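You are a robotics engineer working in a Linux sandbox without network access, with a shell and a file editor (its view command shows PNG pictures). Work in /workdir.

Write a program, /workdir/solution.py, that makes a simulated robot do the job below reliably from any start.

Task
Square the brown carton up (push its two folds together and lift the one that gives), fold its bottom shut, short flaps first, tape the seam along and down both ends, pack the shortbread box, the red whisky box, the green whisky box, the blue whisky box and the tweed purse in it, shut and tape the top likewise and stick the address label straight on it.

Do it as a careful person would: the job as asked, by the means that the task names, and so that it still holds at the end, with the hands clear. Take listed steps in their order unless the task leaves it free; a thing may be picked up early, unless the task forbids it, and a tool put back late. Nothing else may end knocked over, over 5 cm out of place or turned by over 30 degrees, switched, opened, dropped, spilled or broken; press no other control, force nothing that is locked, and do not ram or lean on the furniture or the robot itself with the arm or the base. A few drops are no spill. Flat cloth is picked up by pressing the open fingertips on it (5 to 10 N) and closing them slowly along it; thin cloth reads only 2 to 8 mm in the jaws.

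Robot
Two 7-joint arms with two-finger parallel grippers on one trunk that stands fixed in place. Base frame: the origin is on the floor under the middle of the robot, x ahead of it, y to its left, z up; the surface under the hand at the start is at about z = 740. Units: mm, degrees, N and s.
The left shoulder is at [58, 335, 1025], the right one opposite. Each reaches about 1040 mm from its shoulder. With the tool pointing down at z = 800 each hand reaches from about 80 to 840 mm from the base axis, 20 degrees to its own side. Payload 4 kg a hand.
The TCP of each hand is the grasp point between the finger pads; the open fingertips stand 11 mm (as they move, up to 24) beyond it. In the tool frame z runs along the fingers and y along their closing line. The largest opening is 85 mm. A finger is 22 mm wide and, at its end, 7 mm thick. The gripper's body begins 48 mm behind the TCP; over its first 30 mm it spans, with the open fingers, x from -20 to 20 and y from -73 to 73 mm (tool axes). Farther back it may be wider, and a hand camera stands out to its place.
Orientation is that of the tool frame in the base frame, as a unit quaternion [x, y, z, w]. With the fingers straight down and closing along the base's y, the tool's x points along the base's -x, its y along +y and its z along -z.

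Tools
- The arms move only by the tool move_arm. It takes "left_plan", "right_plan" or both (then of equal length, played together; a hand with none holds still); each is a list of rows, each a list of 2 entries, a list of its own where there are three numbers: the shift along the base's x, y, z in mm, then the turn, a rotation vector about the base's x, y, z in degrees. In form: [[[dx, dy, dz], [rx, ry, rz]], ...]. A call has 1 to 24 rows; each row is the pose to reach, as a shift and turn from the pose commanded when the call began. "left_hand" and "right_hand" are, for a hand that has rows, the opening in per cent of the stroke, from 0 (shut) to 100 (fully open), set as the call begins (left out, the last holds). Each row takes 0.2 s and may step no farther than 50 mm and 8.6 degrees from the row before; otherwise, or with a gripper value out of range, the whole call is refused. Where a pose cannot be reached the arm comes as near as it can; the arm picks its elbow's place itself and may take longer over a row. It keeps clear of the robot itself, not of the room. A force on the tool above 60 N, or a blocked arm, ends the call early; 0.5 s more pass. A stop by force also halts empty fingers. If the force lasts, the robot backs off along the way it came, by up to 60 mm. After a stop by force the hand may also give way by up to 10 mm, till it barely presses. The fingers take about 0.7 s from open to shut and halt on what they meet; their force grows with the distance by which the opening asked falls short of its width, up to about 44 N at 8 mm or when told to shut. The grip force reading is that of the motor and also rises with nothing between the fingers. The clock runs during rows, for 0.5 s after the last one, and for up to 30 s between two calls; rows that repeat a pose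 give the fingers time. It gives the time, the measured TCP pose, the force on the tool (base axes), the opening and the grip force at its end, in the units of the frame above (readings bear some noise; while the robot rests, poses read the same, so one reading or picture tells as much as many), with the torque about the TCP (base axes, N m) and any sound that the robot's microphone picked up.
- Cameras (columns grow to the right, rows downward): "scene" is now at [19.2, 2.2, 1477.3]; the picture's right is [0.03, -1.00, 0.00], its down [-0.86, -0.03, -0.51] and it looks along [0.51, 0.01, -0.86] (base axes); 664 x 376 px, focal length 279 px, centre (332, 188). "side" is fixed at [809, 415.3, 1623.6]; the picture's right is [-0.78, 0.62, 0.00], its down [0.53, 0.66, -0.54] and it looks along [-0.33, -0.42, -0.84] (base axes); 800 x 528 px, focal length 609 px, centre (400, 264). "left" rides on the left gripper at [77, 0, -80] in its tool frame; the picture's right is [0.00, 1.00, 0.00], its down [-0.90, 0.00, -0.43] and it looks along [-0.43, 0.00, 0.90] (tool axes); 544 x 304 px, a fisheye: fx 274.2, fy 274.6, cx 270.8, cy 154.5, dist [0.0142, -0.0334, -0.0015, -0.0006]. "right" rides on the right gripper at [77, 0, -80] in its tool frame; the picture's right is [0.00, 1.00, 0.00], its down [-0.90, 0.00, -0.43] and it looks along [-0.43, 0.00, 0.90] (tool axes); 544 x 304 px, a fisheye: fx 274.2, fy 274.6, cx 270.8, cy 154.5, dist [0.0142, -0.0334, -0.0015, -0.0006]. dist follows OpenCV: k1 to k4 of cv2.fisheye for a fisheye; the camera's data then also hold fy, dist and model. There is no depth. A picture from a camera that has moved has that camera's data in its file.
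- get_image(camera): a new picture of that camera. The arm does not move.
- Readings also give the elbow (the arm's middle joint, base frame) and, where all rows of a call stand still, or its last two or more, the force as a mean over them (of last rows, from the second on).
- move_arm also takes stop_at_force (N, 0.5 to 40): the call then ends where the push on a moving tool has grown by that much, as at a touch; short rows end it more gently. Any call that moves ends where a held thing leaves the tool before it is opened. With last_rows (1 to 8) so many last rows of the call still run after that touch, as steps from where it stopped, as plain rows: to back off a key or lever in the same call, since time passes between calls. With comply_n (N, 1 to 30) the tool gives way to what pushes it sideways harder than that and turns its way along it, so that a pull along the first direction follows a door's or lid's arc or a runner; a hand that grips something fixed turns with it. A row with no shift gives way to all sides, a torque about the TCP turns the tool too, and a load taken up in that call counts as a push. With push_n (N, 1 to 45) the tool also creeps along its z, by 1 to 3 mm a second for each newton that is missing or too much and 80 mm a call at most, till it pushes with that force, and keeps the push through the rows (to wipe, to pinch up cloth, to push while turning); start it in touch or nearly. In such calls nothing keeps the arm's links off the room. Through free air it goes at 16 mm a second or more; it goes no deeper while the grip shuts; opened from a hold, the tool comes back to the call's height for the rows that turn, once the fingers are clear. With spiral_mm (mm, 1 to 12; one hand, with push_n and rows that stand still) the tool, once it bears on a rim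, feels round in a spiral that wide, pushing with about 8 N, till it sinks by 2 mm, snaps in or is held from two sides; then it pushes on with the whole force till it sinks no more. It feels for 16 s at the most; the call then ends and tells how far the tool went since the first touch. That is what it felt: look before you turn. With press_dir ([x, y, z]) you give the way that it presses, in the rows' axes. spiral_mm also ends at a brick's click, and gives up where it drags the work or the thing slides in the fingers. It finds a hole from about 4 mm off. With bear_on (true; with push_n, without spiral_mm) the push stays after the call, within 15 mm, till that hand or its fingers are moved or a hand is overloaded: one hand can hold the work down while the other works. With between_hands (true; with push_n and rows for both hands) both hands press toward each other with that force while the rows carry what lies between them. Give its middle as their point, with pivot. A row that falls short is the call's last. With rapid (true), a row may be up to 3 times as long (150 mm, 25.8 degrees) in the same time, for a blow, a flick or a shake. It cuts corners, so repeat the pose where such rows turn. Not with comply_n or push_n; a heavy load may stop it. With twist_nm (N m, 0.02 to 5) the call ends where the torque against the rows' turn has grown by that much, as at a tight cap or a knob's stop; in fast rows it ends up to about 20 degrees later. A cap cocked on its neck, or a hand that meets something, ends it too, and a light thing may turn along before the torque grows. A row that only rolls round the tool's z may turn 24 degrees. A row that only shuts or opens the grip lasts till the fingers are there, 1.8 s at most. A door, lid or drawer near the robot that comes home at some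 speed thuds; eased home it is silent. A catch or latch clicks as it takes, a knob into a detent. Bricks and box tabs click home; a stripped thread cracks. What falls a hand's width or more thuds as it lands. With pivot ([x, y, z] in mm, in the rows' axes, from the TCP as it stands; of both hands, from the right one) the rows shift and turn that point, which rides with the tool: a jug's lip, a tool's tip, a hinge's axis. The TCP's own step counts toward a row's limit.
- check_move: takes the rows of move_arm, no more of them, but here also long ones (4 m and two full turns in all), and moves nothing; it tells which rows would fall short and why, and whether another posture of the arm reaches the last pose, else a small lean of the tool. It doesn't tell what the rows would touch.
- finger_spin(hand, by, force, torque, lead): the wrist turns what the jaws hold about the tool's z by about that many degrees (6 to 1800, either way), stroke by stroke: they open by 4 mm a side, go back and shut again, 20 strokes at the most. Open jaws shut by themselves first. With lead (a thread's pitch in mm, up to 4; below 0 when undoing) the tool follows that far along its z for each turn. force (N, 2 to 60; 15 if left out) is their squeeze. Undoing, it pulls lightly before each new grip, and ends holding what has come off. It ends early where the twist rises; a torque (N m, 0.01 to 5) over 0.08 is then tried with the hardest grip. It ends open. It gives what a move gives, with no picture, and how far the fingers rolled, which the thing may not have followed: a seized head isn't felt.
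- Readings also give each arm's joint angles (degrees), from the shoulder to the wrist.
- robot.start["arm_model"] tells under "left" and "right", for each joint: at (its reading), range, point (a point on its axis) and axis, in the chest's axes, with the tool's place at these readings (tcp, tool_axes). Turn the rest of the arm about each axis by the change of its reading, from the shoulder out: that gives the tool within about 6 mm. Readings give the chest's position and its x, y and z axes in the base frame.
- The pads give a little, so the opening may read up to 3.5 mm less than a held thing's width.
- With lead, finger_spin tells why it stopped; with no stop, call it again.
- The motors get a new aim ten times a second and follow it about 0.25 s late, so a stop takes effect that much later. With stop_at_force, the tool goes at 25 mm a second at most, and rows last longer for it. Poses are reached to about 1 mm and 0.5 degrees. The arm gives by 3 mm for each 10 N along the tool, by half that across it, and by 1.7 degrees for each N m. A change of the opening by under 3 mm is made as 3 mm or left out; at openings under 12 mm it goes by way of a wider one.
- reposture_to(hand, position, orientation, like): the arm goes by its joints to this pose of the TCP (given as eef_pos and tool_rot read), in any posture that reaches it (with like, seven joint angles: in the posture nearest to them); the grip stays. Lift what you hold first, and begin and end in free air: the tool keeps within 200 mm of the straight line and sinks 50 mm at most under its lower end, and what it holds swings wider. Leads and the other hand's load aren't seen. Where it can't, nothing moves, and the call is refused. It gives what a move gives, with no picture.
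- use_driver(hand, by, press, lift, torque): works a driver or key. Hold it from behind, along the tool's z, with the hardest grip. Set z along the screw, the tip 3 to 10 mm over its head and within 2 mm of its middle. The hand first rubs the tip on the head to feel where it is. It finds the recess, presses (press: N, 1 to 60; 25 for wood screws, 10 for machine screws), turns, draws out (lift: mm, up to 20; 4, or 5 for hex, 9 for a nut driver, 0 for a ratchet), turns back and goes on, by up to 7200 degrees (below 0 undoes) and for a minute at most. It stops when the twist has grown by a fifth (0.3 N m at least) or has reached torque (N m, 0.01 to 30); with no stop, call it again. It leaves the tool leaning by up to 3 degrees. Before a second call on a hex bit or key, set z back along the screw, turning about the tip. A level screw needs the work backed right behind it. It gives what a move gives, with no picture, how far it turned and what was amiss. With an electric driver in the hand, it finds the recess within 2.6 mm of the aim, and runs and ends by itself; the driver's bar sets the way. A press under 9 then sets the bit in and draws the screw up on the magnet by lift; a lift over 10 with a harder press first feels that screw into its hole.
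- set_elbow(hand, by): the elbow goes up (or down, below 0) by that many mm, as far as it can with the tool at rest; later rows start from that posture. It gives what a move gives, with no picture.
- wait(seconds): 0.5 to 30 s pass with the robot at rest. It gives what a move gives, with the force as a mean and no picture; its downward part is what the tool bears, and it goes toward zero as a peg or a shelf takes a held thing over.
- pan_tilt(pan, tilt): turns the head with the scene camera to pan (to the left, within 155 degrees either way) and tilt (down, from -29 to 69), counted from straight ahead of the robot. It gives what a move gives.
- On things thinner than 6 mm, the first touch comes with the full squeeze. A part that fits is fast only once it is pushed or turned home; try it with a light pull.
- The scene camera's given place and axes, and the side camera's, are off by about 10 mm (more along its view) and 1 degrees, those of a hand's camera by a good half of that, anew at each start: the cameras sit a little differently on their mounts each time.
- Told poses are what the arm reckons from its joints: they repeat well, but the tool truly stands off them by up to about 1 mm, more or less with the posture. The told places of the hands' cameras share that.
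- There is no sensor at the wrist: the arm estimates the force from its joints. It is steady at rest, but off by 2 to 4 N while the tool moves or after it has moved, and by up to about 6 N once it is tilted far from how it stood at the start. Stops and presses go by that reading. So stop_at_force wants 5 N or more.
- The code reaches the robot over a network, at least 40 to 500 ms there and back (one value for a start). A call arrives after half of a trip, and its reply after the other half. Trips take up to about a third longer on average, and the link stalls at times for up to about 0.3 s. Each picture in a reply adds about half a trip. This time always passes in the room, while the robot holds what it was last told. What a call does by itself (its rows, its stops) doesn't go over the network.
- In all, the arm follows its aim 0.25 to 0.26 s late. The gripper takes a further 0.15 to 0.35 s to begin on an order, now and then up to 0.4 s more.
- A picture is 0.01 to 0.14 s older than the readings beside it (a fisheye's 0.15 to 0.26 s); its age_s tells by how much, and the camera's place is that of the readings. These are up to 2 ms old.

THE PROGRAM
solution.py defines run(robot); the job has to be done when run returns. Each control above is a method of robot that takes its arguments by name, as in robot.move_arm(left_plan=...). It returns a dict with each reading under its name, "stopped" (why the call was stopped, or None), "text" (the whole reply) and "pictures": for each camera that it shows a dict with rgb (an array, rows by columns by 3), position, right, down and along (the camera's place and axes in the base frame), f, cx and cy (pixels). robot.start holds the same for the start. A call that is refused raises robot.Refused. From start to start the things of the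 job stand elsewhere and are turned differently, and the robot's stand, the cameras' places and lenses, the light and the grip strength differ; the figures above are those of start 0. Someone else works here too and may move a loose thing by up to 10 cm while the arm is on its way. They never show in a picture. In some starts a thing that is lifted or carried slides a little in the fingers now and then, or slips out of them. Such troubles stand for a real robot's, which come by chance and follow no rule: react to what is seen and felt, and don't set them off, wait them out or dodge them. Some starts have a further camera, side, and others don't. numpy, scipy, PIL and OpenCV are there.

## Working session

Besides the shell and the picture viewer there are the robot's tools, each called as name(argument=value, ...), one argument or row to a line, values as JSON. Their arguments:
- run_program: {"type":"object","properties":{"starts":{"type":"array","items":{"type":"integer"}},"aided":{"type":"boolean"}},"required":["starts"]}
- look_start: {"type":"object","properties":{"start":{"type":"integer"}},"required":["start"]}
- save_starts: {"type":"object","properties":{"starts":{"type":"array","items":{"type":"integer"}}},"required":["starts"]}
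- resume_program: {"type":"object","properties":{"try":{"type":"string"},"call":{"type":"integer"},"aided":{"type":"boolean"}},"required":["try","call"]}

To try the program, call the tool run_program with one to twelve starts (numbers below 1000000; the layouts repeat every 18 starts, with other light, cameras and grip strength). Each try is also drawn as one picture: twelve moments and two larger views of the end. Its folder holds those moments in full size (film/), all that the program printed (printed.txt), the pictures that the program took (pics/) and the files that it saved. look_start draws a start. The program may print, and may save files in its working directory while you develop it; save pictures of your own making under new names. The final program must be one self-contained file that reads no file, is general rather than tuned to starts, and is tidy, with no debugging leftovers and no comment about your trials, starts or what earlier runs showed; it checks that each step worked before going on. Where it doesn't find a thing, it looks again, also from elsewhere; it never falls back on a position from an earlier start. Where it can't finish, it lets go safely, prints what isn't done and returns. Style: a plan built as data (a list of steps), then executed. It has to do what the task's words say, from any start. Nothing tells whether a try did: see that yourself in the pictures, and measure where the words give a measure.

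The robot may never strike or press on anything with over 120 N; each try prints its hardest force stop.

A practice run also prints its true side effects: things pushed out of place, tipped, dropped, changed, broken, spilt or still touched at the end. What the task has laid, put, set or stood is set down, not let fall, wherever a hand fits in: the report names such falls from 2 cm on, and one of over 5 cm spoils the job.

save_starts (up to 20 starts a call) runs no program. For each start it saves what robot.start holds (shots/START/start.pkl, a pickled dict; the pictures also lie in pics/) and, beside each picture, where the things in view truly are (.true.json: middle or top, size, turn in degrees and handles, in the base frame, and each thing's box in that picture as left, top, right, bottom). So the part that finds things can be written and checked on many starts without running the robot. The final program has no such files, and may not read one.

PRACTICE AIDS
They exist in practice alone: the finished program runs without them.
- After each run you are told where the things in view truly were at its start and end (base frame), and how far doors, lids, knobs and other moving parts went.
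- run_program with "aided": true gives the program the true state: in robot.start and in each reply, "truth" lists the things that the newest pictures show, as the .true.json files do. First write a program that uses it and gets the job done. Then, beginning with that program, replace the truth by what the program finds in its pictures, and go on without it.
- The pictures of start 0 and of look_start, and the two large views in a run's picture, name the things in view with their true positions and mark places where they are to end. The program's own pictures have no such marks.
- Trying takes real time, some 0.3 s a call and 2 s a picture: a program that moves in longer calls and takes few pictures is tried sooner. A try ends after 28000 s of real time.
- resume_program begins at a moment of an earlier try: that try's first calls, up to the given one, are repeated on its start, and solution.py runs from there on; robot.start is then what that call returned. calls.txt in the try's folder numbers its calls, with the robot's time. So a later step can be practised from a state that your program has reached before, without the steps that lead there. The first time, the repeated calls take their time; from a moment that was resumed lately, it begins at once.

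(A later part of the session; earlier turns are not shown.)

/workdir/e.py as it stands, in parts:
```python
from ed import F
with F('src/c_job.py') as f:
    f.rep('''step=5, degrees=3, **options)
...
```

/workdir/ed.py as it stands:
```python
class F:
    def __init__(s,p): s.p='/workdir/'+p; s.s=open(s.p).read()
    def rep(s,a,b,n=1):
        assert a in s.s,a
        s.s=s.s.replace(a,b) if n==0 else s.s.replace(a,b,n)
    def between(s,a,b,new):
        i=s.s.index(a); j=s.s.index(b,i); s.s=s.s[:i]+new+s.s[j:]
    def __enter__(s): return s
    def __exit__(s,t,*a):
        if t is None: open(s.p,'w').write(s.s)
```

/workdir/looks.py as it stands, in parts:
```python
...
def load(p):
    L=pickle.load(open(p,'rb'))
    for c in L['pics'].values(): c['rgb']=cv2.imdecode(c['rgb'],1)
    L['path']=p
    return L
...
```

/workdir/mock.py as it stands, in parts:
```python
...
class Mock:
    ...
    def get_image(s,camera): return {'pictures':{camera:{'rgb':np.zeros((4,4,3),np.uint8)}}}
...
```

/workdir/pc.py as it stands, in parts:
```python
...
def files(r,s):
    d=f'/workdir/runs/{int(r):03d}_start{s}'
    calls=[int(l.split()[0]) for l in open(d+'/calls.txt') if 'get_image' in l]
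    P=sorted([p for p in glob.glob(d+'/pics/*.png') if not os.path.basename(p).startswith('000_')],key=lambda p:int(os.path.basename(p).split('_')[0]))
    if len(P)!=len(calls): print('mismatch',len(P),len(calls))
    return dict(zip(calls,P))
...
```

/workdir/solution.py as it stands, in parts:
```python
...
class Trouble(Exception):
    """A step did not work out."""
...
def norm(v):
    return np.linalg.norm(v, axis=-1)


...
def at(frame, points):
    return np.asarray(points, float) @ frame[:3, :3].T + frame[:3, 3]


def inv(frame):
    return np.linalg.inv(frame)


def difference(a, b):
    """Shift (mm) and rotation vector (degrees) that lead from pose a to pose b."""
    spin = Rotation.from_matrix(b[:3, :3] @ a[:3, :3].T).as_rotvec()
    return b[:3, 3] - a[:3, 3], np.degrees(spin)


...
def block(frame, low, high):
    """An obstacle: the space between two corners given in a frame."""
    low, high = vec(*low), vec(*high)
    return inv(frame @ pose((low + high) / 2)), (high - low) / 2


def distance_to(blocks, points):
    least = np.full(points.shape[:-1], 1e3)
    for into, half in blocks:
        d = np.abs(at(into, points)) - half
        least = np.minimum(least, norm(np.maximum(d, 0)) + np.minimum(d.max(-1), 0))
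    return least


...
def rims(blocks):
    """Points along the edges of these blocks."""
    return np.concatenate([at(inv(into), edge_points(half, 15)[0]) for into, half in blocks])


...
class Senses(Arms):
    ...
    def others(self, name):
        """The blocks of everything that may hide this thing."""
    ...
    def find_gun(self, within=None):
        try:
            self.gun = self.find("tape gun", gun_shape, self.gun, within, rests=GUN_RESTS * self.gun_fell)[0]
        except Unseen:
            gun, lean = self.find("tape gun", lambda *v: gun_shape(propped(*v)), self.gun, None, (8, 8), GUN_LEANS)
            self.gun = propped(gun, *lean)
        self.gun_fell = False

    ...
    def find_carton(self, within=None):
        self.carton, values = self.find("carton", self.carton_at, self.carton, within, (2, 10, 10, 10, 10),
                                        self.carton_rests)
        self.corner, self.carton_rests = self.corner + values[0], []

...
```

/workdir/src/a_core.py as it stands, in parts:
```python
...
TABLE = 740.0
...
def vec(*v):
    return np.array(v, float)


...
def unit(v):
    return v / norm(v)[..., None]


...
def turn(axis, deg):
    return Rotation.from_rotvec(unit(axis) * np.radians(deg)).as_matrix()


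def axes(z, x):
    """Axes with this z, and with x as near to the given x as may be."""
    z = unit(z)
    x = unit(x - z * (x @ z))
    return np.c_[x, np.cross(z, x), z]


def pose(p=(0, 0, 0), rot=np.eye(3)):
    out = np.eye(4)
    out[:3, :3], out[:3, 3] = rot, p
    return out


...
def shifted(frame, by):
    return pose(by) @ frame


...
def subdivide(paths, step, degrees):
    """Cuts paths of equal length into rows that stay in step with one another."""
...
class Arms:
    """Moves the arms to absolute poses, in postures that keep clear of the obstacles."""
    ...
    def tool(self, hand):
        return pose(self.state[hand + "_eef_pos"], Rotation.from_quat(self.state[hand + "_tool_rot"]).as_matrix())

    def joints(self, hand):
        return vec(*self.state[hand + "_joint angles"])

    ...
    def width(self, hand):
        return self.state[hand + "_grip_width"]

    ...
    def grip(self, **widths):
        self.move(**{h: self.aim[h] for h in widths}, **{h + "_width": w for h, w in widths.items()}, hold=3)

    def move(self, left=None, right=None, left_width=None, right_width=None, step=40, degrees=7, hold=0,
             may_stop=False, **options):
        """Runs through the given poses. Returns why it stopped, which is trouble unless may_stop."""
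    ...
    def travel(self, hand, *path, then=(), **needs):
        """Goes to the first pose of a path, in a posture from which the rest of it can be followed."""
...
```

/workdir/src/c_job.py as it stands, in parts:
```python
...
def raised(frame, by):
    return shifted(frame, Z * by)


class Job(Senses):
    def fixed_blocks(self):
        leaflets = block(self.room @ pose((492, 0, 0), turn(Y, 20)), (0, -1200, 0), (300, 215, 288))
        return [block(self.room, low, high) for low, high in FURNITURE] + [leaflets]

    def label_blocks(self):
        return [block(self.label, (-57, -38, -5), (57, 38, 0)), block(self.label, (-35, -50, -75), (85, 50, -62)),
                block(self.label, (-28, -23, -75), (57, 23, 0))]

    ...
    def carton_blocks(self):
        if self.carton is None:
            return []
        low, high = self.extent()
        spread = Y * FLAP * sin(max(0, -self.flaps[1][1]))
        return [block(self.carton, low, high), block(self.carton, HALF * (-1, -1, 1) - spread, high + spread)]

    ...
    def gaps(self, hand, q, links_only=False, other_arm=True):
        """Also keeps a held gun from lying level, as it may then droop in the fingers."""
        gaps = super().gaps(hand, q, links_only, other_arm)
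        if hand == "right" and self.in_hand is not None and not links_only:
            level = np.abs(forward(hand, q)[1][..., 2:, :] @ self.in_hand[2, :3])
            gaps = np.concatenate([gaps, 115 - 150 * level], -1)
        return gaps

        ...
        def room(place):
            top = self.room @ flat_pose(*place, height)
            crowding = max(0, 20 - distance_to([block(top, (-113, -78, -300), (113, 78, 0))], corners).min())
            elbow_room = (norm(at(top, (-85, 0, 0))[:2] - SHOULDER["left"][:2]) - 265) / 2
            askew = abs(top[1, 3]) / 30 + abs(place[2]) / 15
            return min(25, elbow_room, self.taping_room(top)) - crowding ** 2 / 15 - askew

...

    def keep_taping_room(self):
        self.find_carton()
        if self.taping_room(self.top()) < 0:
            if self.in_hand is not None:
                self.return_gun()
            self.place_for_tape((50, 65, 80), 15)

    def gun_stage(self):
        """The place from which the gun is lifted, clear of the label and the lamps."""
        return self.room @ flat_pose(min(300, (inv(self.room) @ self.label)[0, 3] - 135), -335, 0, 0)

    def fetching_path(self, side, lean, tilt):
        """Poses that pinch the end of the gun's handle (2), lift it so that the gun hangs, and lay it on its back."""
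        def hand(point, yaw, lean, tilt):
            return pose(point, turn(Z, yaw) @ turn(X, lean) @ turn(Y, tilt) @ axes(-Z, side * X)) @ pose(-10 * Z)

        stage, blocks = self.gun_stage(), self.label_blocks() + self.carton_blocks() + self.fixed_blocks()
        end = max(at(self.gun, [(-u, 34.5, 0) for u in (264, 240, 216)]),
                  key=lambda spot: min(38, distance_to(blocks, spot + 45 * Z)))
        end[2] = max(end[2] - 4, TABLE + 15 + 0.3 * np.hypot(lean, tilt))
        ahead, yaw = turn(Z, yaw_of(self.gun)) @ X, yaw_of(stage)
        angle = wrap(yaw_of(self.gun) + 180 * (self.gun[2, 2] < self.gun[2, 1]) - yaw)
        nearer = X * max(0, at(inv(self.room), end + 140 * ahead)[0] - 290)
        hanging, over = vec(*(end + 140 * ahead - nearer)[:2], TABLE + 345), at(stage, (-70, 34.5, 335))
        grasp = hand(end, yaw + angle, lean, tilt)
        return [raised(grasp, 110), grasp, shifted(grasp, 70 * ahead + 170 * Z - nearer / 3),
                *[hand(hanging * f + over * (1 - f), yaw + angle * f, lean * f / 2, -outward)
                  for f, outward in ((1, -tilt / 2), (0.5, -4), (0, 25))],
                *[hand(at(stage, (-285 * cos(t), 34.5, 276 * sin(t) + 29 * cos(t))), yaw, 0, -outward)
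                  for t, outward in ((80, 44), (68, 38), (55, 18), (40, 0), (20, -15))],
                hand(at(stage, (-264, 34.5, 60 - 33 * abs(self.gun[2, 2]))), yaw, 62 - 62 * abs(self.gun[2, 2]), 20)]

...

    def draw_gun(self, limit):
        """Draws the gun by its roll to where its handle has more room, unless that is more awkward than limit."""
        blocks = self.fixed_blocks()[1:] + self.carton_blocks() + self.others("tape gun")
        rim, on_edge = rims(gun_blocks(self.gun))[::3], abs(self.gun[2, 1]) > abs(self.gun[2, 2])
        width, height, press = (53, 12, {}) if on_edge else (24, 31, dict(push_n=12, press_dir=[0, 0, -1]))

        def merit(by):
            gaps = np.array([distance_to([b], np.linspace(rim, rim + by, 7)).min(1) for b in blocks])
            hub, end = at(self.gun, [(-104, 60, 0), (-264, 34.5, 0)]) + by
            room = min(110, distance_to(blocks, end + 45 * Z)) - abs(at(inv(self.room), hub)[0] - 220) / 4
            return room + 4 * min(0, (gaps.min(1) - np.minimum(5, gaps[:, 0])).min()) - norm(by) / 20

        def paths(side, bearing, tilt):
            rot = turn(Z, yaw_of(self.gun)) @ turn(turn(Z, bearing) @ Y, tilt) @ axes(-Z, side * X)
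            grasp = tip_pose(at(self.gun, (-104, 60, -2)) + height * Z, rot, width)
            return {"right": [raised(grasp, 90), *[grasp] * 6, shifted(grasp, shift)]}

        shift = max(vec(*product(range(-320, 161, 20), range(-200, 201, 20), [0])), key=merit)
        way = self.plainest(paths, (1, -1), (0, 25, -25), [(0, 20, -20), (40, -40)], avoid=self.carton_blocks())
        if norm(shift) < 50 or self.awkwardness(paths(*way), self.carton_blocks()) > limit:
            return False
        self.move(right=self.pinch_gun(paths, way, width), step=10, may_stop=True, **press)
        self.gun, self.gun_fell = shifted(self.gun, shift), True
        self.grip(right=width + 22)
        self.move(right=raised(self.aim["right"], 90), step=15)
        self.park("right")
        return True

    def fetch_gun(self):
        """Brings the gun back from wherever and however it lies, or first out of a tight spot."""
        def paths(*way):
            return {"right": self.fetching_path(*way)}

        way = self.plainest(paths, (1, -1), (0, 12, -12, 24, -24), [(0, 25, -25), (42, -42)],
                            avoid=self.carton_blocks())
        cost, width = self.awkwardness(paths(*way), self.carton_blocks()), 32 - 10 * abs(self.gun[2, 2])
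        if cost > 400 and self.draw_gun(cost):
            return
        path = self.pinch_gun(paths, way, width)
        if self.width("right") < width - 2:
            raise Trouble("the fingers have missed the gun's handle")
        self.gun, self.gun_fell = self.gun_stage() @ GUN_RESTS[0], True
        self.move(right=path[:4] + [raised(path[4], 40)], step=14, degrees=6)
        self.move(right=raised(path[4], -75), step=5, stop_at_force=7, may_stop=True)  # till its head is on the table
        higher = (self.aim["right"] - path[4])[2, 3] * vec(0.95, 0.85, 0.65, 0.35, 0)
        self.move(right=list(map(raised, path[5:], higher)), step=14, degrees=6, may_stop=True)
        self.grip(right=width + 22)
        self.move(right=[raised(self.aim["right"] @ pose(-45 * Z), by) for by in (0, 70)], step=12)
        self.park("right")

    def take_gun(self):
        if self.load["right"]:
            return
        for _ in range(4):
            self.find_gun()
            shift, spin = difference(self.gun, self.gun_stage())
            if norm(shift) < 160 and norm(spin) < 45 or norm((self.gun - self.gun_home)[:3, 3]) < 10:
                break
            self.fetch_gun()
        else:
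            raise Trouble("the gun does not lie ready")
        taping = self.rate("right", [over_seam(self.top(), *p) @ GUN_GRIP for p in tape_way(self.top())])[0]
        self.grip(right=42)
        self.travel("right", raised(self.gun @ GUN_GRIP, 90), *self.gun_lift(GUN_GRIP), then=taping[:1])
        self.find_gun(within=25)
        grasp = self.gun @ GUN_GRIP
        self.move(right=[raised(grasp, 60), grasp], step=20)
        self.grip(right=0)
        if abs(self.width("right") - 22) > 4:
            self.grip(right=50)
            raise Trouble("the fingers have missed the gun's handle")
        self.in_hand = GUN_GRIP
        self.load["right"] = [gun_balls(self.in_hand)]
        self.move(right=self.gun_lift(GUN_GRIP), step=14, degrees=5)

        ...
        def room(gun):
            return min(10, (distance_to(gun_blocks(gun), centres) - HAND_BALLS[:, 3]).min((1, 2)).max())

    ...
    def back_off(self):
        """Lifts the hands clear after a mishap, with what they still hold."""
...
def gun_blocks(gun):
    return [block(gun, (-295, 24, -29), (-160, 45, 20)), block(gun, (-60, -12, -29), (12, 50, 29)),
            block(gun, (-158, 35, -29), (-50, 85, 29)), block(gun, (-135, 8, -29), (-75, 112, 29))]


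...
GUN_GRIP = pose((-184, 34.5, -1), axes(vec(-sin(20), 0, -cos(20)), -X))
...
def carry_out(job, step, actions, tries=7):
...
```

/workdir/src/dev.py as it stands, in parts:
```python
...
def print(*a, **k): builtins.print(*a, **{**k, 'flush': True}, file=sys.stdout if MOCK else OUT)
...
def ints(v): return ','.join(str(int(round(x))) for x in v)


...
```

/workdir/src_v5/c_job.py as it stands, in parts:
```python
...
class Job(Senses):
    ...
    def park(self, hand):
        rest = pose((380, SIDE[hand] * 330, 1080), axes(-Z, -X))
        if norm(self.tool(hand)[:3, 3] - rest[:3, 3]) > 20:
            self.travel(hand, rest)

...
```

View /workdir/v/a.png

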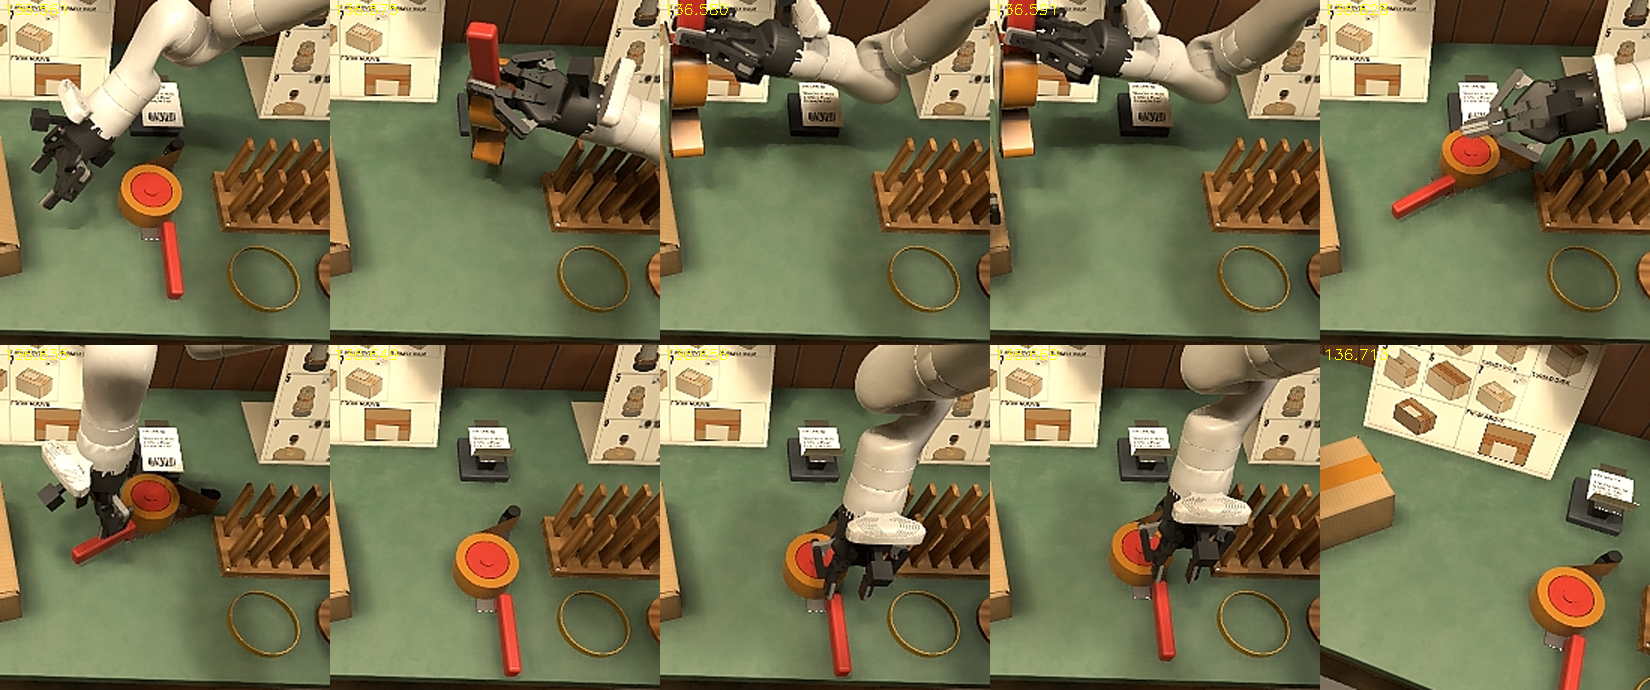

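View /workdir/v/b.png

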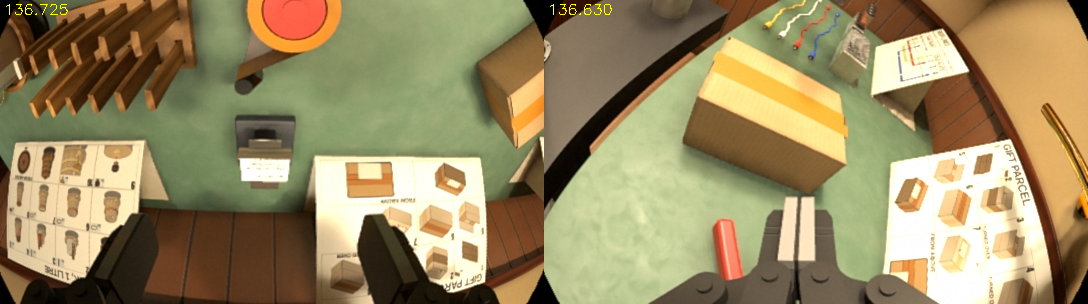

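```bash
cd /workdir && python - <<'P'
from pc import files
for s in (123,128):
    L=[l.split() for l in open(f'runs/089_start{s}/calls.txt') if l[0].isdigit()]
    t=''.join({'reposture_to':'r','move_arm':'m','get_image':'i','pan_tilt':'p','wait':'w'}[l[3]] for l in L)
    print(s, 201, t[200:250], t[250:300], t[300:350])
    print([k for k,v in files(89,s).items() if 200<k<350 and 'scene' in v])
P
sed -n 1057,1121p solution.py; sed -n 490,548p solution.py | grep -v '^$'; cat mock3.sh
```

```text
123 201 mwmiiiiiiiiimrrriiimmmmiiirrmmiiiiiirrmrrriiimmmmm mmmmmrrriiimrrrriiimmmmiiirriiimriiimmiiiiiimmmmmm mmmmmmmmmmmmmmmmmmmrmmmmmiiiiiimiiirrrrriiiimrrrrr
[204, 207, 210, 217, 224, 231, 234, 243, 259, 267, 274, 279, 284, 289, 292, 326, 329, 333, 342]
128 201 iiiiimrrrrriiimmmmiiirmmiiiiiimrrrrriiimmmmmmmiiir rmrriiimmmmmmmmmmmriiimrrriiimmmmiiirriiimrrriiimm iiiiiimmmmiiirrmmmmmiiimrrrriiimmmmmmmmiiimrrriiim
[203, 212, 219, 225, 228, 237, 247, 255, 270, 277, 284, 289, 296, 301, 304, 311, 321, 329, 340, 347]
class Job(Senses):

    def fixed_blocks(self):
        leaflets = block(self.room @ pose((492, 0, 0), turn(Y, 20)), (0, -1200, 0), (300, 215, 288))
        return [block(self.room, low, high) for low, high in FURNITURE] + [leaflets]

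    def label_blocks(self):
        return [block(self.label, (-57, -38, -5), (57, 38, 0)), block(self.label, (-35, -50, -75), (85, 50, -62)),
                block(self.label, (-28, -23, -75), (57, 23, 0))]

    def loose_blocks(self):
        blocks = [block(place, -vec(*GOODS[name]) / 2, vec(*GOODS[name]) / 2) for name, place in self.things.items()]
        if self.label is not None:
            blocks += self.label_blocks()
        if self.gun is not None and self.in_hand is None:
            blocks += gun_blocks(self.gun)
        return blocks

    def carton_blocks(self):
        if self.carton is None:
            return []
        low, high = self.extent()
        spread = Y * FLAP * sin(max(0, -self.flaps[1][1]))
        return [block(self.carton, low, high), block(self.carton, HALF * (-1, -1, 1) - spread, high + spread)]

    def obstacles(self):
        return self.fixed_blocks() + self.loose_blocks() + self.carton_blocks()

    def gaps(self, hand, q, links_only=False, other_arm=True):
        """Also keeps a held gun from lying level, as it may then droop in the fingers."""
        gaps = super().gaps(hand, q, links_only, other_arm)
        if hand == "right" and self.in_hand is not None and not links_only:
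            level = np.abs(forward(hand, q)[1][..., 2:, :] @ self.in_hand[2, :3])
            gaps = np.concatenate([gaps, 115 - 150 * level], -1)
        return gaps

    def extent(self):
        heights = [CARD + FLAP * cos(np.clip(min(angles), 0, 90)) - CARD * (min(angles) <= 0) for angles in self.flaps]
        return -HALF - Z * heights[0], HALF + Z * heights[1]

    def awkwardness(self, paths, avoid=()):
        """The cost of paths for the arms, with that of coming near things or each other, or at first near avoid."""
        balls = np.vstack([HAND_BALLS[2:], (0, 0, -HAND, 60)])
        centres = [np.array([at(p, balls[:, :3]) for p in path]) for path in paths.values()]
        gap = min((distance_to(self.fixed_blocks() + self.loose_blocks(), c) - balls[:, 3]).min() for c in centres)
        gap = min(gap, (distance_to(avoid, centres[0][:2]) - balls[:, 3]).min())
        if len(centres) == 2:
            apart = norm(centres[0][:, :, None] - centres[1][:, None]) - balls[:, 3] - balls[:, 3:]
            gap = min(gap, apart.min() - 10)
        turns = [norm(difference(*leg)[1]) for path in paths.values() for leg in zip(path, path[1:])]
        cost = 0.5 * max(0, 10 - gap) ** 2 + 3 * max(0, max(turns, default=0) - 110)
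        return cost + sum(self.rate(h, path)[1][0] for h, path in paths.items())

    def easiest(self, paths_of, *choices, avoid=()):
        """The combination of choices whose paths suit the arms best."""
        return min(product(*choices), key=lambda c: self.awkwardness(paths_of(*c), avoid))

    def plainest(self, paths_of, *choices, avoid=(), limit=150):
        """Like easiest, but the last choice comes in groups, of which a later one is only for need."""
        for group in choices[-1]:
            choice = self.easiest(paths_of, *choices[:-1], group, avoid=avoid)
            if self.awkwardness(paths_of(*choice), avoid) < limit:
                return choice
        return self.easiest(paths_of, *choices[:-1], [c for group in choices[-1] for c in group], avoid=avoid)

def gun_shape(gun):
    roll = gun @ pose((-104.2, 60, 0))
    return {"tape": disc(roll, 53.2, 24),
            None: [block(gun, (-60, -12, -29), (12, 40, 29)), block(gun, (-180, 8, -29), (-50, 75, -27))],
            "red": [block(gun, (-295, 23.5, -16), (-165, 45.5, 16)), *disc(roll @ pose(24 * Z), 38, 0.5)]}
def propped(gun, rise=0, pitch=0):
    """A gun that leans on something: its roll is higher, and its handle is raised round the roll."""
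    hub = at(gun, (-104, 60, 0))
    return pose(hub + rise * Z, turn(unit(np.cross(Z, gun[:3, 0])), pitch)) @ pose(-hub) @ gun
GUN_RESTS = [pose(29 * Z), pose(12 * Z, turn(Y, -7) @ turn(X, 90)),  # on its back, an edge, its face, the other edge
             pose(29 * Z, turn(X, 180)), pose(146 * Z, turn(Y, -21) @ turn(X, 270))]
GUN_LEANS = [propped(rest, rise, 20) for rest, rise in zip(GUN_RESTS, (36, 32, 36, 0))]
def label_shape(label, droop=0):
    """The label's x runs along it. Held at its near end, it droops by this angle at the far one."""
    hinge, strips = label @ pose(-57 * X), []
    for length, part in ((24, 0), (24, 0.6), (24, 0.28), (42, 0.12)):
        hinge = hinge @ pose(rot=turn(Y, droop * part))
        strips.append(block(hinge, (0, -38, -0.2), (length, 38, 0.2)))
        hinge = hinge @ pose(length * X)
    return {"white": strips}
def table_shape(room):
    return {"table": [block(room, (7, -1105, -1), (705, 1025, 0))]}
def box_shape(name, place):
    half = vec(*GOODS[name]) / 2 - vec(4, 2.5, 5) * ("purse" in name)  # the purse's edges are round
    return {name.split()[0]: [block(place, -half, half)]}
def blocks_of(shape):
    return [b for blocks in shape.values() for b in blocks]
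def edge_points(half, step):
    """Points along the edges of a block, in its own frame, and the edges' directions."""
    points, ways = [], []
    for k in np.flatnonzero(half > 3):
        n = int(np.ceil(2 * half[k] / step))
        for corner in product(*[(0,) if i == k else (-h, h) for i, h in enumerate(half)]):
            points.append(corner + np.outer((2 * np.arange(n) + 1) / n - 1, half * np.eye(3)[k]))
            ways.append(np.tile(np.eye(3)[k], (n, 1)))
    return np.concatenate(points), np.concatenate(ways)
def rims(blocks):
    """Points along the edges of these blocks."""
    return np.concatenate([at(inv(into), edge_points(half, 15)[0]) for into, half in blocks])
#!/bin/bash
# mock3.sh WILD seeds... : noisy mock on all layouts -> /tmp/m3.txt
export OMP_NUM_THREADS=1 OPENBLAS_NUM_THREADS=1 WILD=$1; shift
for s in "$@"; do for k in ${KS:-$(seq 0 17)}; do echo $s $k; done; done | xargs -P 2 -L 1 bash -c 'SEED=$0 D=/tmp/mock_$0_$1 python /workdir/mock.py $1' > /tmp/m3.txt 2>&1
grep TROUBLE /tmp/m3.txt | sed -E 's/ [a-z0-9]+\{.*//' | cut -c1-200; wc -l /tmp/m3.txt
```

```bash
cd /workdir && python pc.py v/a.png 4 1.3 crop=220,60,520,300 89.123.234,243,259 89.128.228,237,247,255,270
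```

```text
(no output)
```

View /workdir/v/a.png

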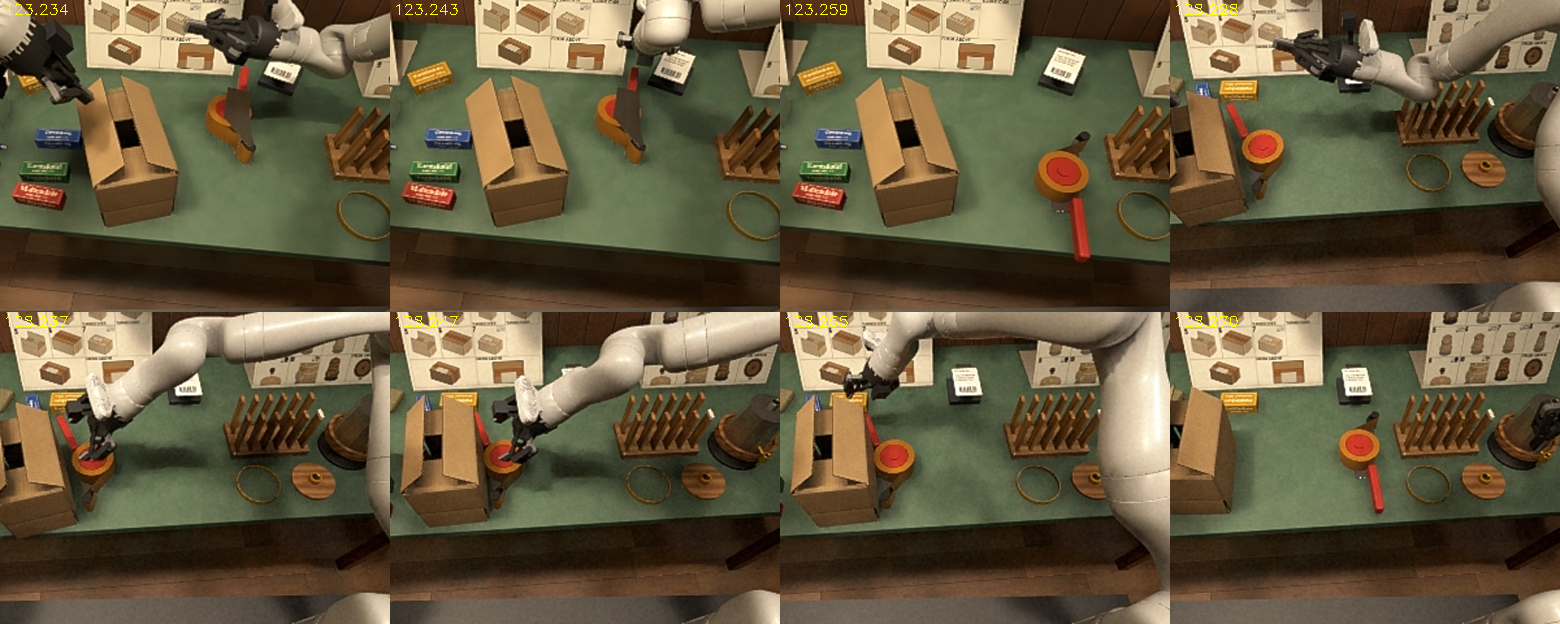

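```bash
cd /workdir && python - <<'P'
from ed import F
with F('src/c_job.py') as f:
    f.rep('''    def keep_taping_room(self):
        self.find_carton()
''','''    def keep_taping_room(self):
        if self.gun_fell:
            self.lay_gun_ready()
        self.find_carton()
''')
    f.rep('''    def take_gun(self):
        if self.load["right"]:
            return
        for _ in range(4):
            self.find_gun()
            shift, spin = difference(self.gun, self.gun_stage())
            if norm(shift) < 160 and norm(spin) < 45 or norm((self.gun - self.gun_home)[:3, 3]) < 10:
                break
            self.fetch_gun()
        else:
            raise Trouble("the gun does not lie ready")
''','''    def lay_gun_ready(self):
        for _ in range(5):
            self.find_gun()
            shift, spin = difference(self.gun, self.gun_stage())
            if norm(shift) < 160 and norm(spin) < 45 or norm((self.gun - self.gun_home)[:3, 3]) < 10:
                return
            self.fetch_gun()
        raise Trouble("the gun does not lie ready")

    def take_gun(self):
        if self.load["right"]:
            return
        self.lay_gun_ready()
''')
    f.rep('''        nearer = X * max(0, at(inv(self.room), end + 140 * ahead)[0] - 290)
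''','''        nearer = X * max(0, at(inv(stage), end + 140 * ahead)[0] + 10)
''')
    f.rep('''    def draw_gun(self, limit):
        """Draws the gun by its roll to where its handle has more room, unless that is more awkward than limit."""
        blocks = self.fixed_blocks()[1:] + self.carton_blocks() + self.others("tape gun")
''','''    def beside_label(self, points):
        """How far points lie from under the label, which would be bent by a thing that is lifted from there."""
        return distance_to([block(self.label, (-57, -38, -300), (57, 38, 300))], points).min()

    def draw_gun(self, limit):
        """Draws the gun by its roll to where it has more room, unless that is more awkward than limit."""
        blocks = self.fixed_blocks()[1:] + self.carton_blocks() + self.label_blocks() + self.others("tape gun")
''')
    f.rep('''            return room + 4 * min(0, (gaps.min(1) - np.minimum(5, gaps[:, 0])).min()) - norm(by) / 20
''','''            room += 2 * min(50, self.beside_label(rim + by))
            return room + 4 * min(0, (gaps.min(1) - np.minimum(5, gaps[:, 0])).min()) - norm(by) / 20
''')
    f.rep('''        if norm(shift) < 50 or self.awkwardness''','''        if norm(shift) < 35 or self.awkwardness''')
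    f.rep('''        if cost > 400 and self.draw_gun(cost):
''','''        cost += 400 * (self.beside_label(rims(gun_blocks(self.gun)[1:])) < 20)
        if cost > 400 and self.draw_gun(cost):
''')
P
grep -n "gun_fell" src/*.py; ls *.py | tr '\n' ' '; sed -n 249,262p solution.py
```

```text
src/b_vision.py:15:        self.gun_fell = False
src/b_vision.py:130:            self.gun = self.find("tape gun", gun_shape, self.gun, within, rests=GUN_RESTS * self.gun_fell)[0]
src/b_vision.py:134:        self.gun_fell = False
src/c_job.py:384:        if self.gun_fell:
src/c_job.py:457:        self.gun, self.gun_fell = shifted(self.gun, shift), True
src/c_job.py:477:        self.gun, self.gun_fell = self.gun_stage() @ GUN_RESTS[0], True
src/c_job.py:817:                self.load[h], self.in_hand, self.gun_fell = [], None, self.in_hand is not None
camu.py carryplot.py chk.py crop.py droop.py e.py ed.py endmont.py env.py farviews.py final_071.py final_074.py final_076.py final_079.py final_086.py final_089.py gs.py jumps.py k10.py k11.py k12.py k13.py k14.py k15.py k16.py k9.py kin.py kstudy.py kstudy10.py kstudy11.py kstudy2.py kstudy3.py kstudy4.py kstudy5.py kstudy6.py kstudy7.py kstudy8.py kstudy9.py lay.py laydraw.py legs.py lib0.py looks.py lp.py m3.py mk.py mkfinal.py mock.py mont.py pc.py post.py pre.py pre1.py pre2.py pre3.py pre4.py pre5.py pre6.py pre7.py probe.py probe2.py replay.py roomtest.py rp.py shove.py show.py solution.py survey_test.py t.py t1.py t10.py t11.py t12.py t2.py t3.py t4.py t5.py t6.py t6b.py t7.py t8.py t9.py tab.py tail3.py tapetest.py tri.py undef.py upgun.py vis.py walls.py def distance_to(blocks, points):
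    least = np.full(points.shape[:-1], 1e3)
    for into, half in blocks:
        d = np.abs(at(into, points)) - half
        least = np.minimum(least, norm(np.maximum(d, 0)) + np.minimum(d.max(-1), 0))
    return least


OWN_BODY = [block(pose(), (-60, -45, 700), (45, 45, 1420)), block(pose(), (-70, -100, 1420), (70, 100, 1560)),
            block(pose(), (-200, -420, 600), (140, 420, 745))]
OUT_OF_BOUNDS = [block(pose(), (150, -1200, 600), (1200, 1200, TABLE + 40)),
                 block(pose(), (800, -1200, 1250), (1200, 1200, 2000)),
                 block(pose(), (-900, -1200, 1650), (1200, 1200, 2400))]
```

```bash
cd /workdir && python - <<'P'
from ed import F
with F('src/c_job.py') as f:
    f.rep("rims(gun_blocks(self.gun)[1:])) < 20","rims(gun_blocks(self.gun))) < 20")
    f.rep('''        if self.gun_fell:
            self.lay_gun_ready()''','''        if self.setbacks and self.in_hand is None:
            self.lay_gun_ready()''')
P
cat > pre8.py <<'P'
def place_gun(yaw, hub):
    """drag the gun, held by the handle, to lie with its hub at this offset from the label"""
    job.find_gun()
    R = job.room[:3, :3]
    g = pose(rot=turn(Z, yaw) @ R)
    g[:3, 3] = job.label[:3, 3] + job.label[:3, :3] @ vec(*hub, 0) - g[:3, :3] @ vec(-104, 60, 0); g[2, 3] = TABLE + 31
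    out = unit(job.label[:3, :3] @ vec(*hub, 0))
    mid = shifted(g, out * 70 + R @ vec(-20, 50, 0))
    G = pose((-104, 60, 0)) @ pose(rot=axes(-Z, -X))
    path = [x @ GUN_GRIP for x in (job.gun, shifted(job.gun, R @ vec(-30, 70, 2)), mid, shifted(g, out * 40), g)]
    job.grip(right=42)
    job.travel('right', raised(path[0], 90), *path)
    job.move(right=path[0], step=20); job.grip(right=0)
    job.move(right=path[1:], step=14, degrees=5)
    job.grip(right=42); job.move(right=raised(job.aim['right'], 120), step=25)
    job.gun, job.gun_fell = g, True
    job.gun[2, 3] -= 2
    job.park('right')

def lab():
    r = job.robot.get_image(camera='scene')
    return [(t['name'][:3], ints(t['centre']), round(t['yaw'])) for t in r.get('truth', []) if 'label' in t['name'] or 'gun' in t['name']]

_draw = Job.draw_gun
def draw(s, limit):
    g = s.gun.copy(); r = _draw(s, limit); say('  draw', r, round(limit), ints((s.gun - g)[:2, 3])); return r
Job.draw_gun = draw
for yaw, hub in CFG['cases']:
    try:
        place_gun(yaw, hub)
        say(yaw, job.robot.n + 1, lab(), 'gap', round(job.beside_label(rims(gun_blocks(job.gun)))))
        ok = carry_out(job, 'ready', [(Job.lay_gun_ready,)], 3)
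        say('  ->', ok, job.robot.n + 1, lab())
    except Trouble as e:
        say('  setup', e); job.back_off()
P
python mk.py stop=square post=/workdir/pre8.py 'cases=[[-60,[-94,15]],[-15,[-30,165]]]' && echo ok
```

```text
ok
```

run_program(
  starts=[136,127],
  aided=true,
)

```text
start 136: the program ran to its end; ended at 269 s after 108 calls; force stops 0; side effects: blue line b was pushed out of place; picture: runs/090_start136/film.png
truly, at the start (base frame, mm): brown carton middle [389.0, 147.0, 742.0], turned -91.0 degrees; shortbread box middle [490.0, 382.0, 758.0], turned 77.0 degrees; brown carton inside top [344.0, 148.0, 818.0], turned -91.0 degrees; whisky box middle [327.0, 381.0, 758.0], turned -165.0 degrees; whisky box middle [626.0, 224.0, 758.0], turned 68.0 degrees; whisky box middle [419.0, 356.0, 758.0], turned -93.0 degrees; tweed purse middle [648.0, 407.0, 752.0], turned 45.0 degrees; address label middle [631.0, -218.0, 815.0], turned -91.0 degrees; brown carton back wall middle [385.0, -3.0, 751.0], turned to 178.0 degrees (shut 90.0, open 0.0); brown carton back bottom flap middle [297.0, -1.0, 751.0], turned to 0.0 degrees (shut 90.0, open 0.0); brown carton back top flap middle [474.0, -5.0, 751.0], turned to 0.0 degrees (shut 90.0, open 0.0); blue connector middle [417.0, 496.0, 748.0], turned 179.0 degrees; red connector middle [367.0, 497.0, 748.0], turned 179.0 degrees; brown carton left wall middle [389.0, 182.0, 748.0], turned to 2.0 degrees (shut 90.0, open 0.0); brown carton front bottom flap middle [300.0, 149.0, 742.0], turned to 0.0 degrees (shut 90.0, open 0.0); white connector middle [317.0, 498.0, 748.0], turned 179.0 degrees
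truly, at the end (base frame, mm): brown carton middle [334.0, 299.0, 742.0], turned -57.0 degrees; shortbread box middle [469.0, 440.0, 758.0], turned 52.0 degrees; brown carton inside top [296.0, 275.0, 818.0], turned -57.0 degrees; whisky box middle [293.0, 426.0, 758.0], turned -147.0 degrees; whisky box middle [626.0, 224.0, 758.0], turned 68.0 degrees; whisky box middle [380.0, 501.0, 758.0], turned -126.0 degrees; tweed purse middle [648.0, 407.0, 752.0], turned 45.0 degrees; address label middle [631.0, -218.0, 815.0], turned -91.0 degrees; red tape gun middle [565.0, -50.0, 769.0], turned -16.0 degrees; label stand middle [657.0, -219.0, 777.0], turned -91.0 degrees; brown carton right bottom flap middle [364.0, 98.0, 744.0], turned to 0.1 degrees (shut 90.0, open 0.0); brown carton right wall middle [435.0, 144.0, 744.0], turned to 2.0 degrees (shut 90.0, open 0.0); brown carton back bottom flap middle [341.0, 125.0, 751.0], turned to 0.0 degrees (shut 90.0, open 0.0); brown carton back wall middle [416.0, 174.0, 751.0], turned to 178.0 degrees (shut 90.0, open 0.0); brown carton right top flap middle [506.0, 191.0, 744.0], turned to 0.0 degrees (shut 90.0, open 0.0); oak stave middle [479.0, -334.0, 815.0], turned -1.0 degrees
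truly, parts that move: brown carton back wall turns from 90 (shut) to 0 (open) degrees: 178 at the start, 178 to 178 on the way, 178 at the end; brown carton back bottom flap turns from 90 (shut) to 0 (open) degrees: 0 at the start, 0 to 0 on the way, 0 at the end; brown carton back top flap turns from 90 (shut) to 0 (open) degrees: 0 at the start, 0 to 0.4 on the way, 0.4 at the end; brown carton left wall turns from 90 (shut) to 0 (open) degrees: 2 at the start, 2 to 2 on the way, 2 at the end; brown carton front bottom flap turns from 90 (shut) to 0 (open) degrees: 0 at the start, 0 to 0 on the way, 0 at the end; brown carton front top flap turns from 90 (shut) to 0 (open) degrees: 0 at the start, 0 to 0.1 on the way, 0.1 at the end; brown carton left bottom flap turns from 90 (shut) to 0 (open) degrees: 0 at the start, 0 to 0 on the way, 0 at the end; brown carton left top flap turns from 90 (shut) to 0 (open) degrees: 0 at the start, 0 to 0 on the way, 0 at the end
-60 57 [('add', '631,-218,815', -91)] gap -22
  draw True 458 -121,101
  -> True 95 [('add', '631,-218,815', -91)]
  setup stopped in row 5 (right hand): the arm was blocked (forearm on something outside); the commanded pose is now the measured one

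start 127: the program ran to its end; ended at 268 s after 103 calls; force stops 0; side effects: white line b was pushed out of place; yellow line b was pushed out of place; blue line b was pushed out of place; picture: runs/090_start127/film.png
truly, at the start (base frame, mm): brown carton middle [442.0, 50.0, 742.0], turned -95.0 degrees; shortbread box middle [674.0, 105.0, 758.0], turned 13.0 degrees; brown carton inside top [397.0, 54.0, 818.0], turned -95.0 degrees; whisky box middle [348.0, 270.0, 758.0], turned -96.0 degrees; whisky box middle [417.0, 263.0, 758.0], turned -94.0 degrees; whisky box middle [487.0, 257.0, 758.0], turned -97.0 degrees; tweed purse middle [627.0, 5.0, 752.0], turned -96.0 degrees; address label middle [657.0, -332.0, 815.0], turned -95.0 degrees; brown carton back wall middle [428.0, -99.0, 751.0], turned to 178.0 degrees (shut 90.0, open 0.0); brown carton back top flap middle [516.0, -108.0, 751.0], turned to 0.0 degrees (shut 90.0, open 0.0); brown carton right wall middle [424.0, -134.0, 744.0], turned to 2.0 degrees (shut 90.0, open 0.0); red connector middle [446.0, 400.0, 748.0], turned 175.0 degrees; blue connector middle [496.0, 396.0, 748.0], turned 175.0 degrees; brown carton back bottom flap middle [339.0, -91.0, 751.0], turned to 0.0 degrees (shut 90.0, open 0.0); white connector middle [396.0, 405.0, 748.0], turned 175.0 degrees; brown carton right bottom flap middle [340.0, -126.0, 744.0], turned to -0.0 degrees (shut 90.0, open 0.0)
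truly, at the end (base frame, mm): shortbread box middle [674.0, 106.0, 758.0], turned 12.0 degrees; brown carton inside top [367.0, 223.0, 819.0], turned -85.0 degrees; whisky box middle [322.0, 384.0, 758.0], turned -95.0 degrees; whisky box middle [388.0, 391.0, 758.0], turned -87.0 degrees; whisky box middle [466.0, 397.0, 758.0], turned -94.0 degrees; tweed purse middle [678.0, 28.0, 752.0], turned -67.0 degrees; address label middle [657.0, -332.0, 815.0], turned -95.0 degrees; red tape gun middle [604.0, -161.0, 769.0], turned -20.0 degrees; label stand middle [683.0, -334.0, 777.0], turned -95.0 degrees; brown carton right top flap middle [512.0, 49.0, 745.0], turned to 0.4 degrees (shut 90.0, open 0.0); brown carton right wall middle [427.0, 42.0, 744.0], turned to 2.0 degrees (shut 90.0, open 0.0); brown carton back top flap middle [513.0, 85.0, 751.0], turned to 0.0 degrees (shut 90.0, open 0.0); oak stave middle [496.0, -437.0, 815.0], turned -5.0 degrees; brown carton back wall middle [424.0, 77.0, 751.0], turned to 178.0 degrees (shut 90.0, open 0.0); oak stave middle [433.0, -431.0, 815.0], turned -5.0 degrees; brown carton right bottom flap middle [342.0, 35.0, 744.0], turned to 0.0 degrees (shut 90.0, open 0.0)
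truly, parts that move: brown carton back wall turns from 90 (shut) to 0 (open) degrees: 178 at the start, 178 to 178 on the way, 178 at the end; brown carton back top flap turns from 90 (shut) to 0 (open) degrees: 0 at the start, 0 to 0 on the way, 0 at the end; brown carton right wall turns from 90 (shut) to 0 (open) degrees: 2 at the start, 2 to 2 on the way, 2 at the end; brown carton back bottom flap turns from 90 (shut) to 0 (open) degrees: 0 at the start, 0 to 0 on the way, 0 at the end; brown carton right bottom flap turns from 90 (shut) to 0 (open) degrees: -0 at the start, -0 to -0 on the way, 0 at the end; brown carton front bottom flap turns from 90 (shut) to 0 (open) degrees: 0 at the start, 0 to 0 on the way, 0 at the end; brown carton left bottom flap turns from 90 (shut) to 0 (open) degrees: 0 at the start, 0 to 0 on the way, 0 at the end; brown carton left wall turns from 90 (shut) to 0 (open) degrees: 2 at the start, 2 to 2 on the way, 2 at the end
-60 51 [('add', '657,-332,815', -95)] gap -22
  draw True 469 -104,202
  -> True 90 [('add', '657,-332,815', -95)]
  setup stopped in row 5 (right hand): the arm was blocked; the commanded pose is now the measured one
```

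```bash
cd /workdir
cat > pre9.py <<'P'
rng = np.random.default_rng(int(abs(job.tool('left')[0, 3]) * 10) + CFG.get('seed', 0))
KINDS = list(CFG['kinds'])
_move, _rep = Arms.move, Arms.reposture
def drop(s, why):
    KINDS.pop(0)
    _move(s, right=s.aim['right'], right_width=30, hold=4, may_stop=True)
    _move(s, right=s.aim['right'], right_width=0, hold=4, may_stop=True)
    say('DROP', why, s.robot.n, 'w', round(s.width('right')))
    raise Trouble('dropped')
def move(s, left=None, right=None, *a, **k):
    caller = traceback.extract_stack()[-2].name
    if KINDS and s.in_hand is not None and isinstance(right, list) and caller == KINDS[0] and k.get('degrees') == 5:
        rows = subdivide([[s.aim['right'], *right]], k['step'], 5)[0]
        n = int(rng.integers(*{'return_gun': (2, 19), 'take_gun': (len(rows) - 18, len(rows)), 'tape': (4, len(rows))}[caller]))
        _move(s, right=rows[:n], step=49, degrees=8.4)
        drop(s, f'{caller} {n}/{len(rows)}')
    return _move(s, left, right, *a, **k)
def rep(s, hand, q, goal=None, splits=2):
    stack = [f.name for f in traceback.extract_stack()]
    if KINDS and KINDS[0] == 'travel' and s.in_hand is not None and hand == 'right' and stack[-2] != 'reposture':
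        f = rng.uniform(0.15, 0.95)
        _rep(s, hand, s.joints(hand) + f * (q - s.joints(hand)))
        drop(s, f'travel {f:.2f}')
    return _rep(s, hand, q, goal, splits)
Arms.move, Arms.reposture = move, rep
_draw = Job.draw_gun
def draw(s, limit):
    g = s.gun.copy(); r = _draw(s, limit); say('  draw', r, round(limit), ints((s.gun - g)[:2, 3]), s.robot.n); return r
Job.draw_gun = draw
P
python mk.py stop=onside pre=/workdir/pre9.py 'kinds=["travel","return_gun"]' && echo ok
```

```text
ok
```

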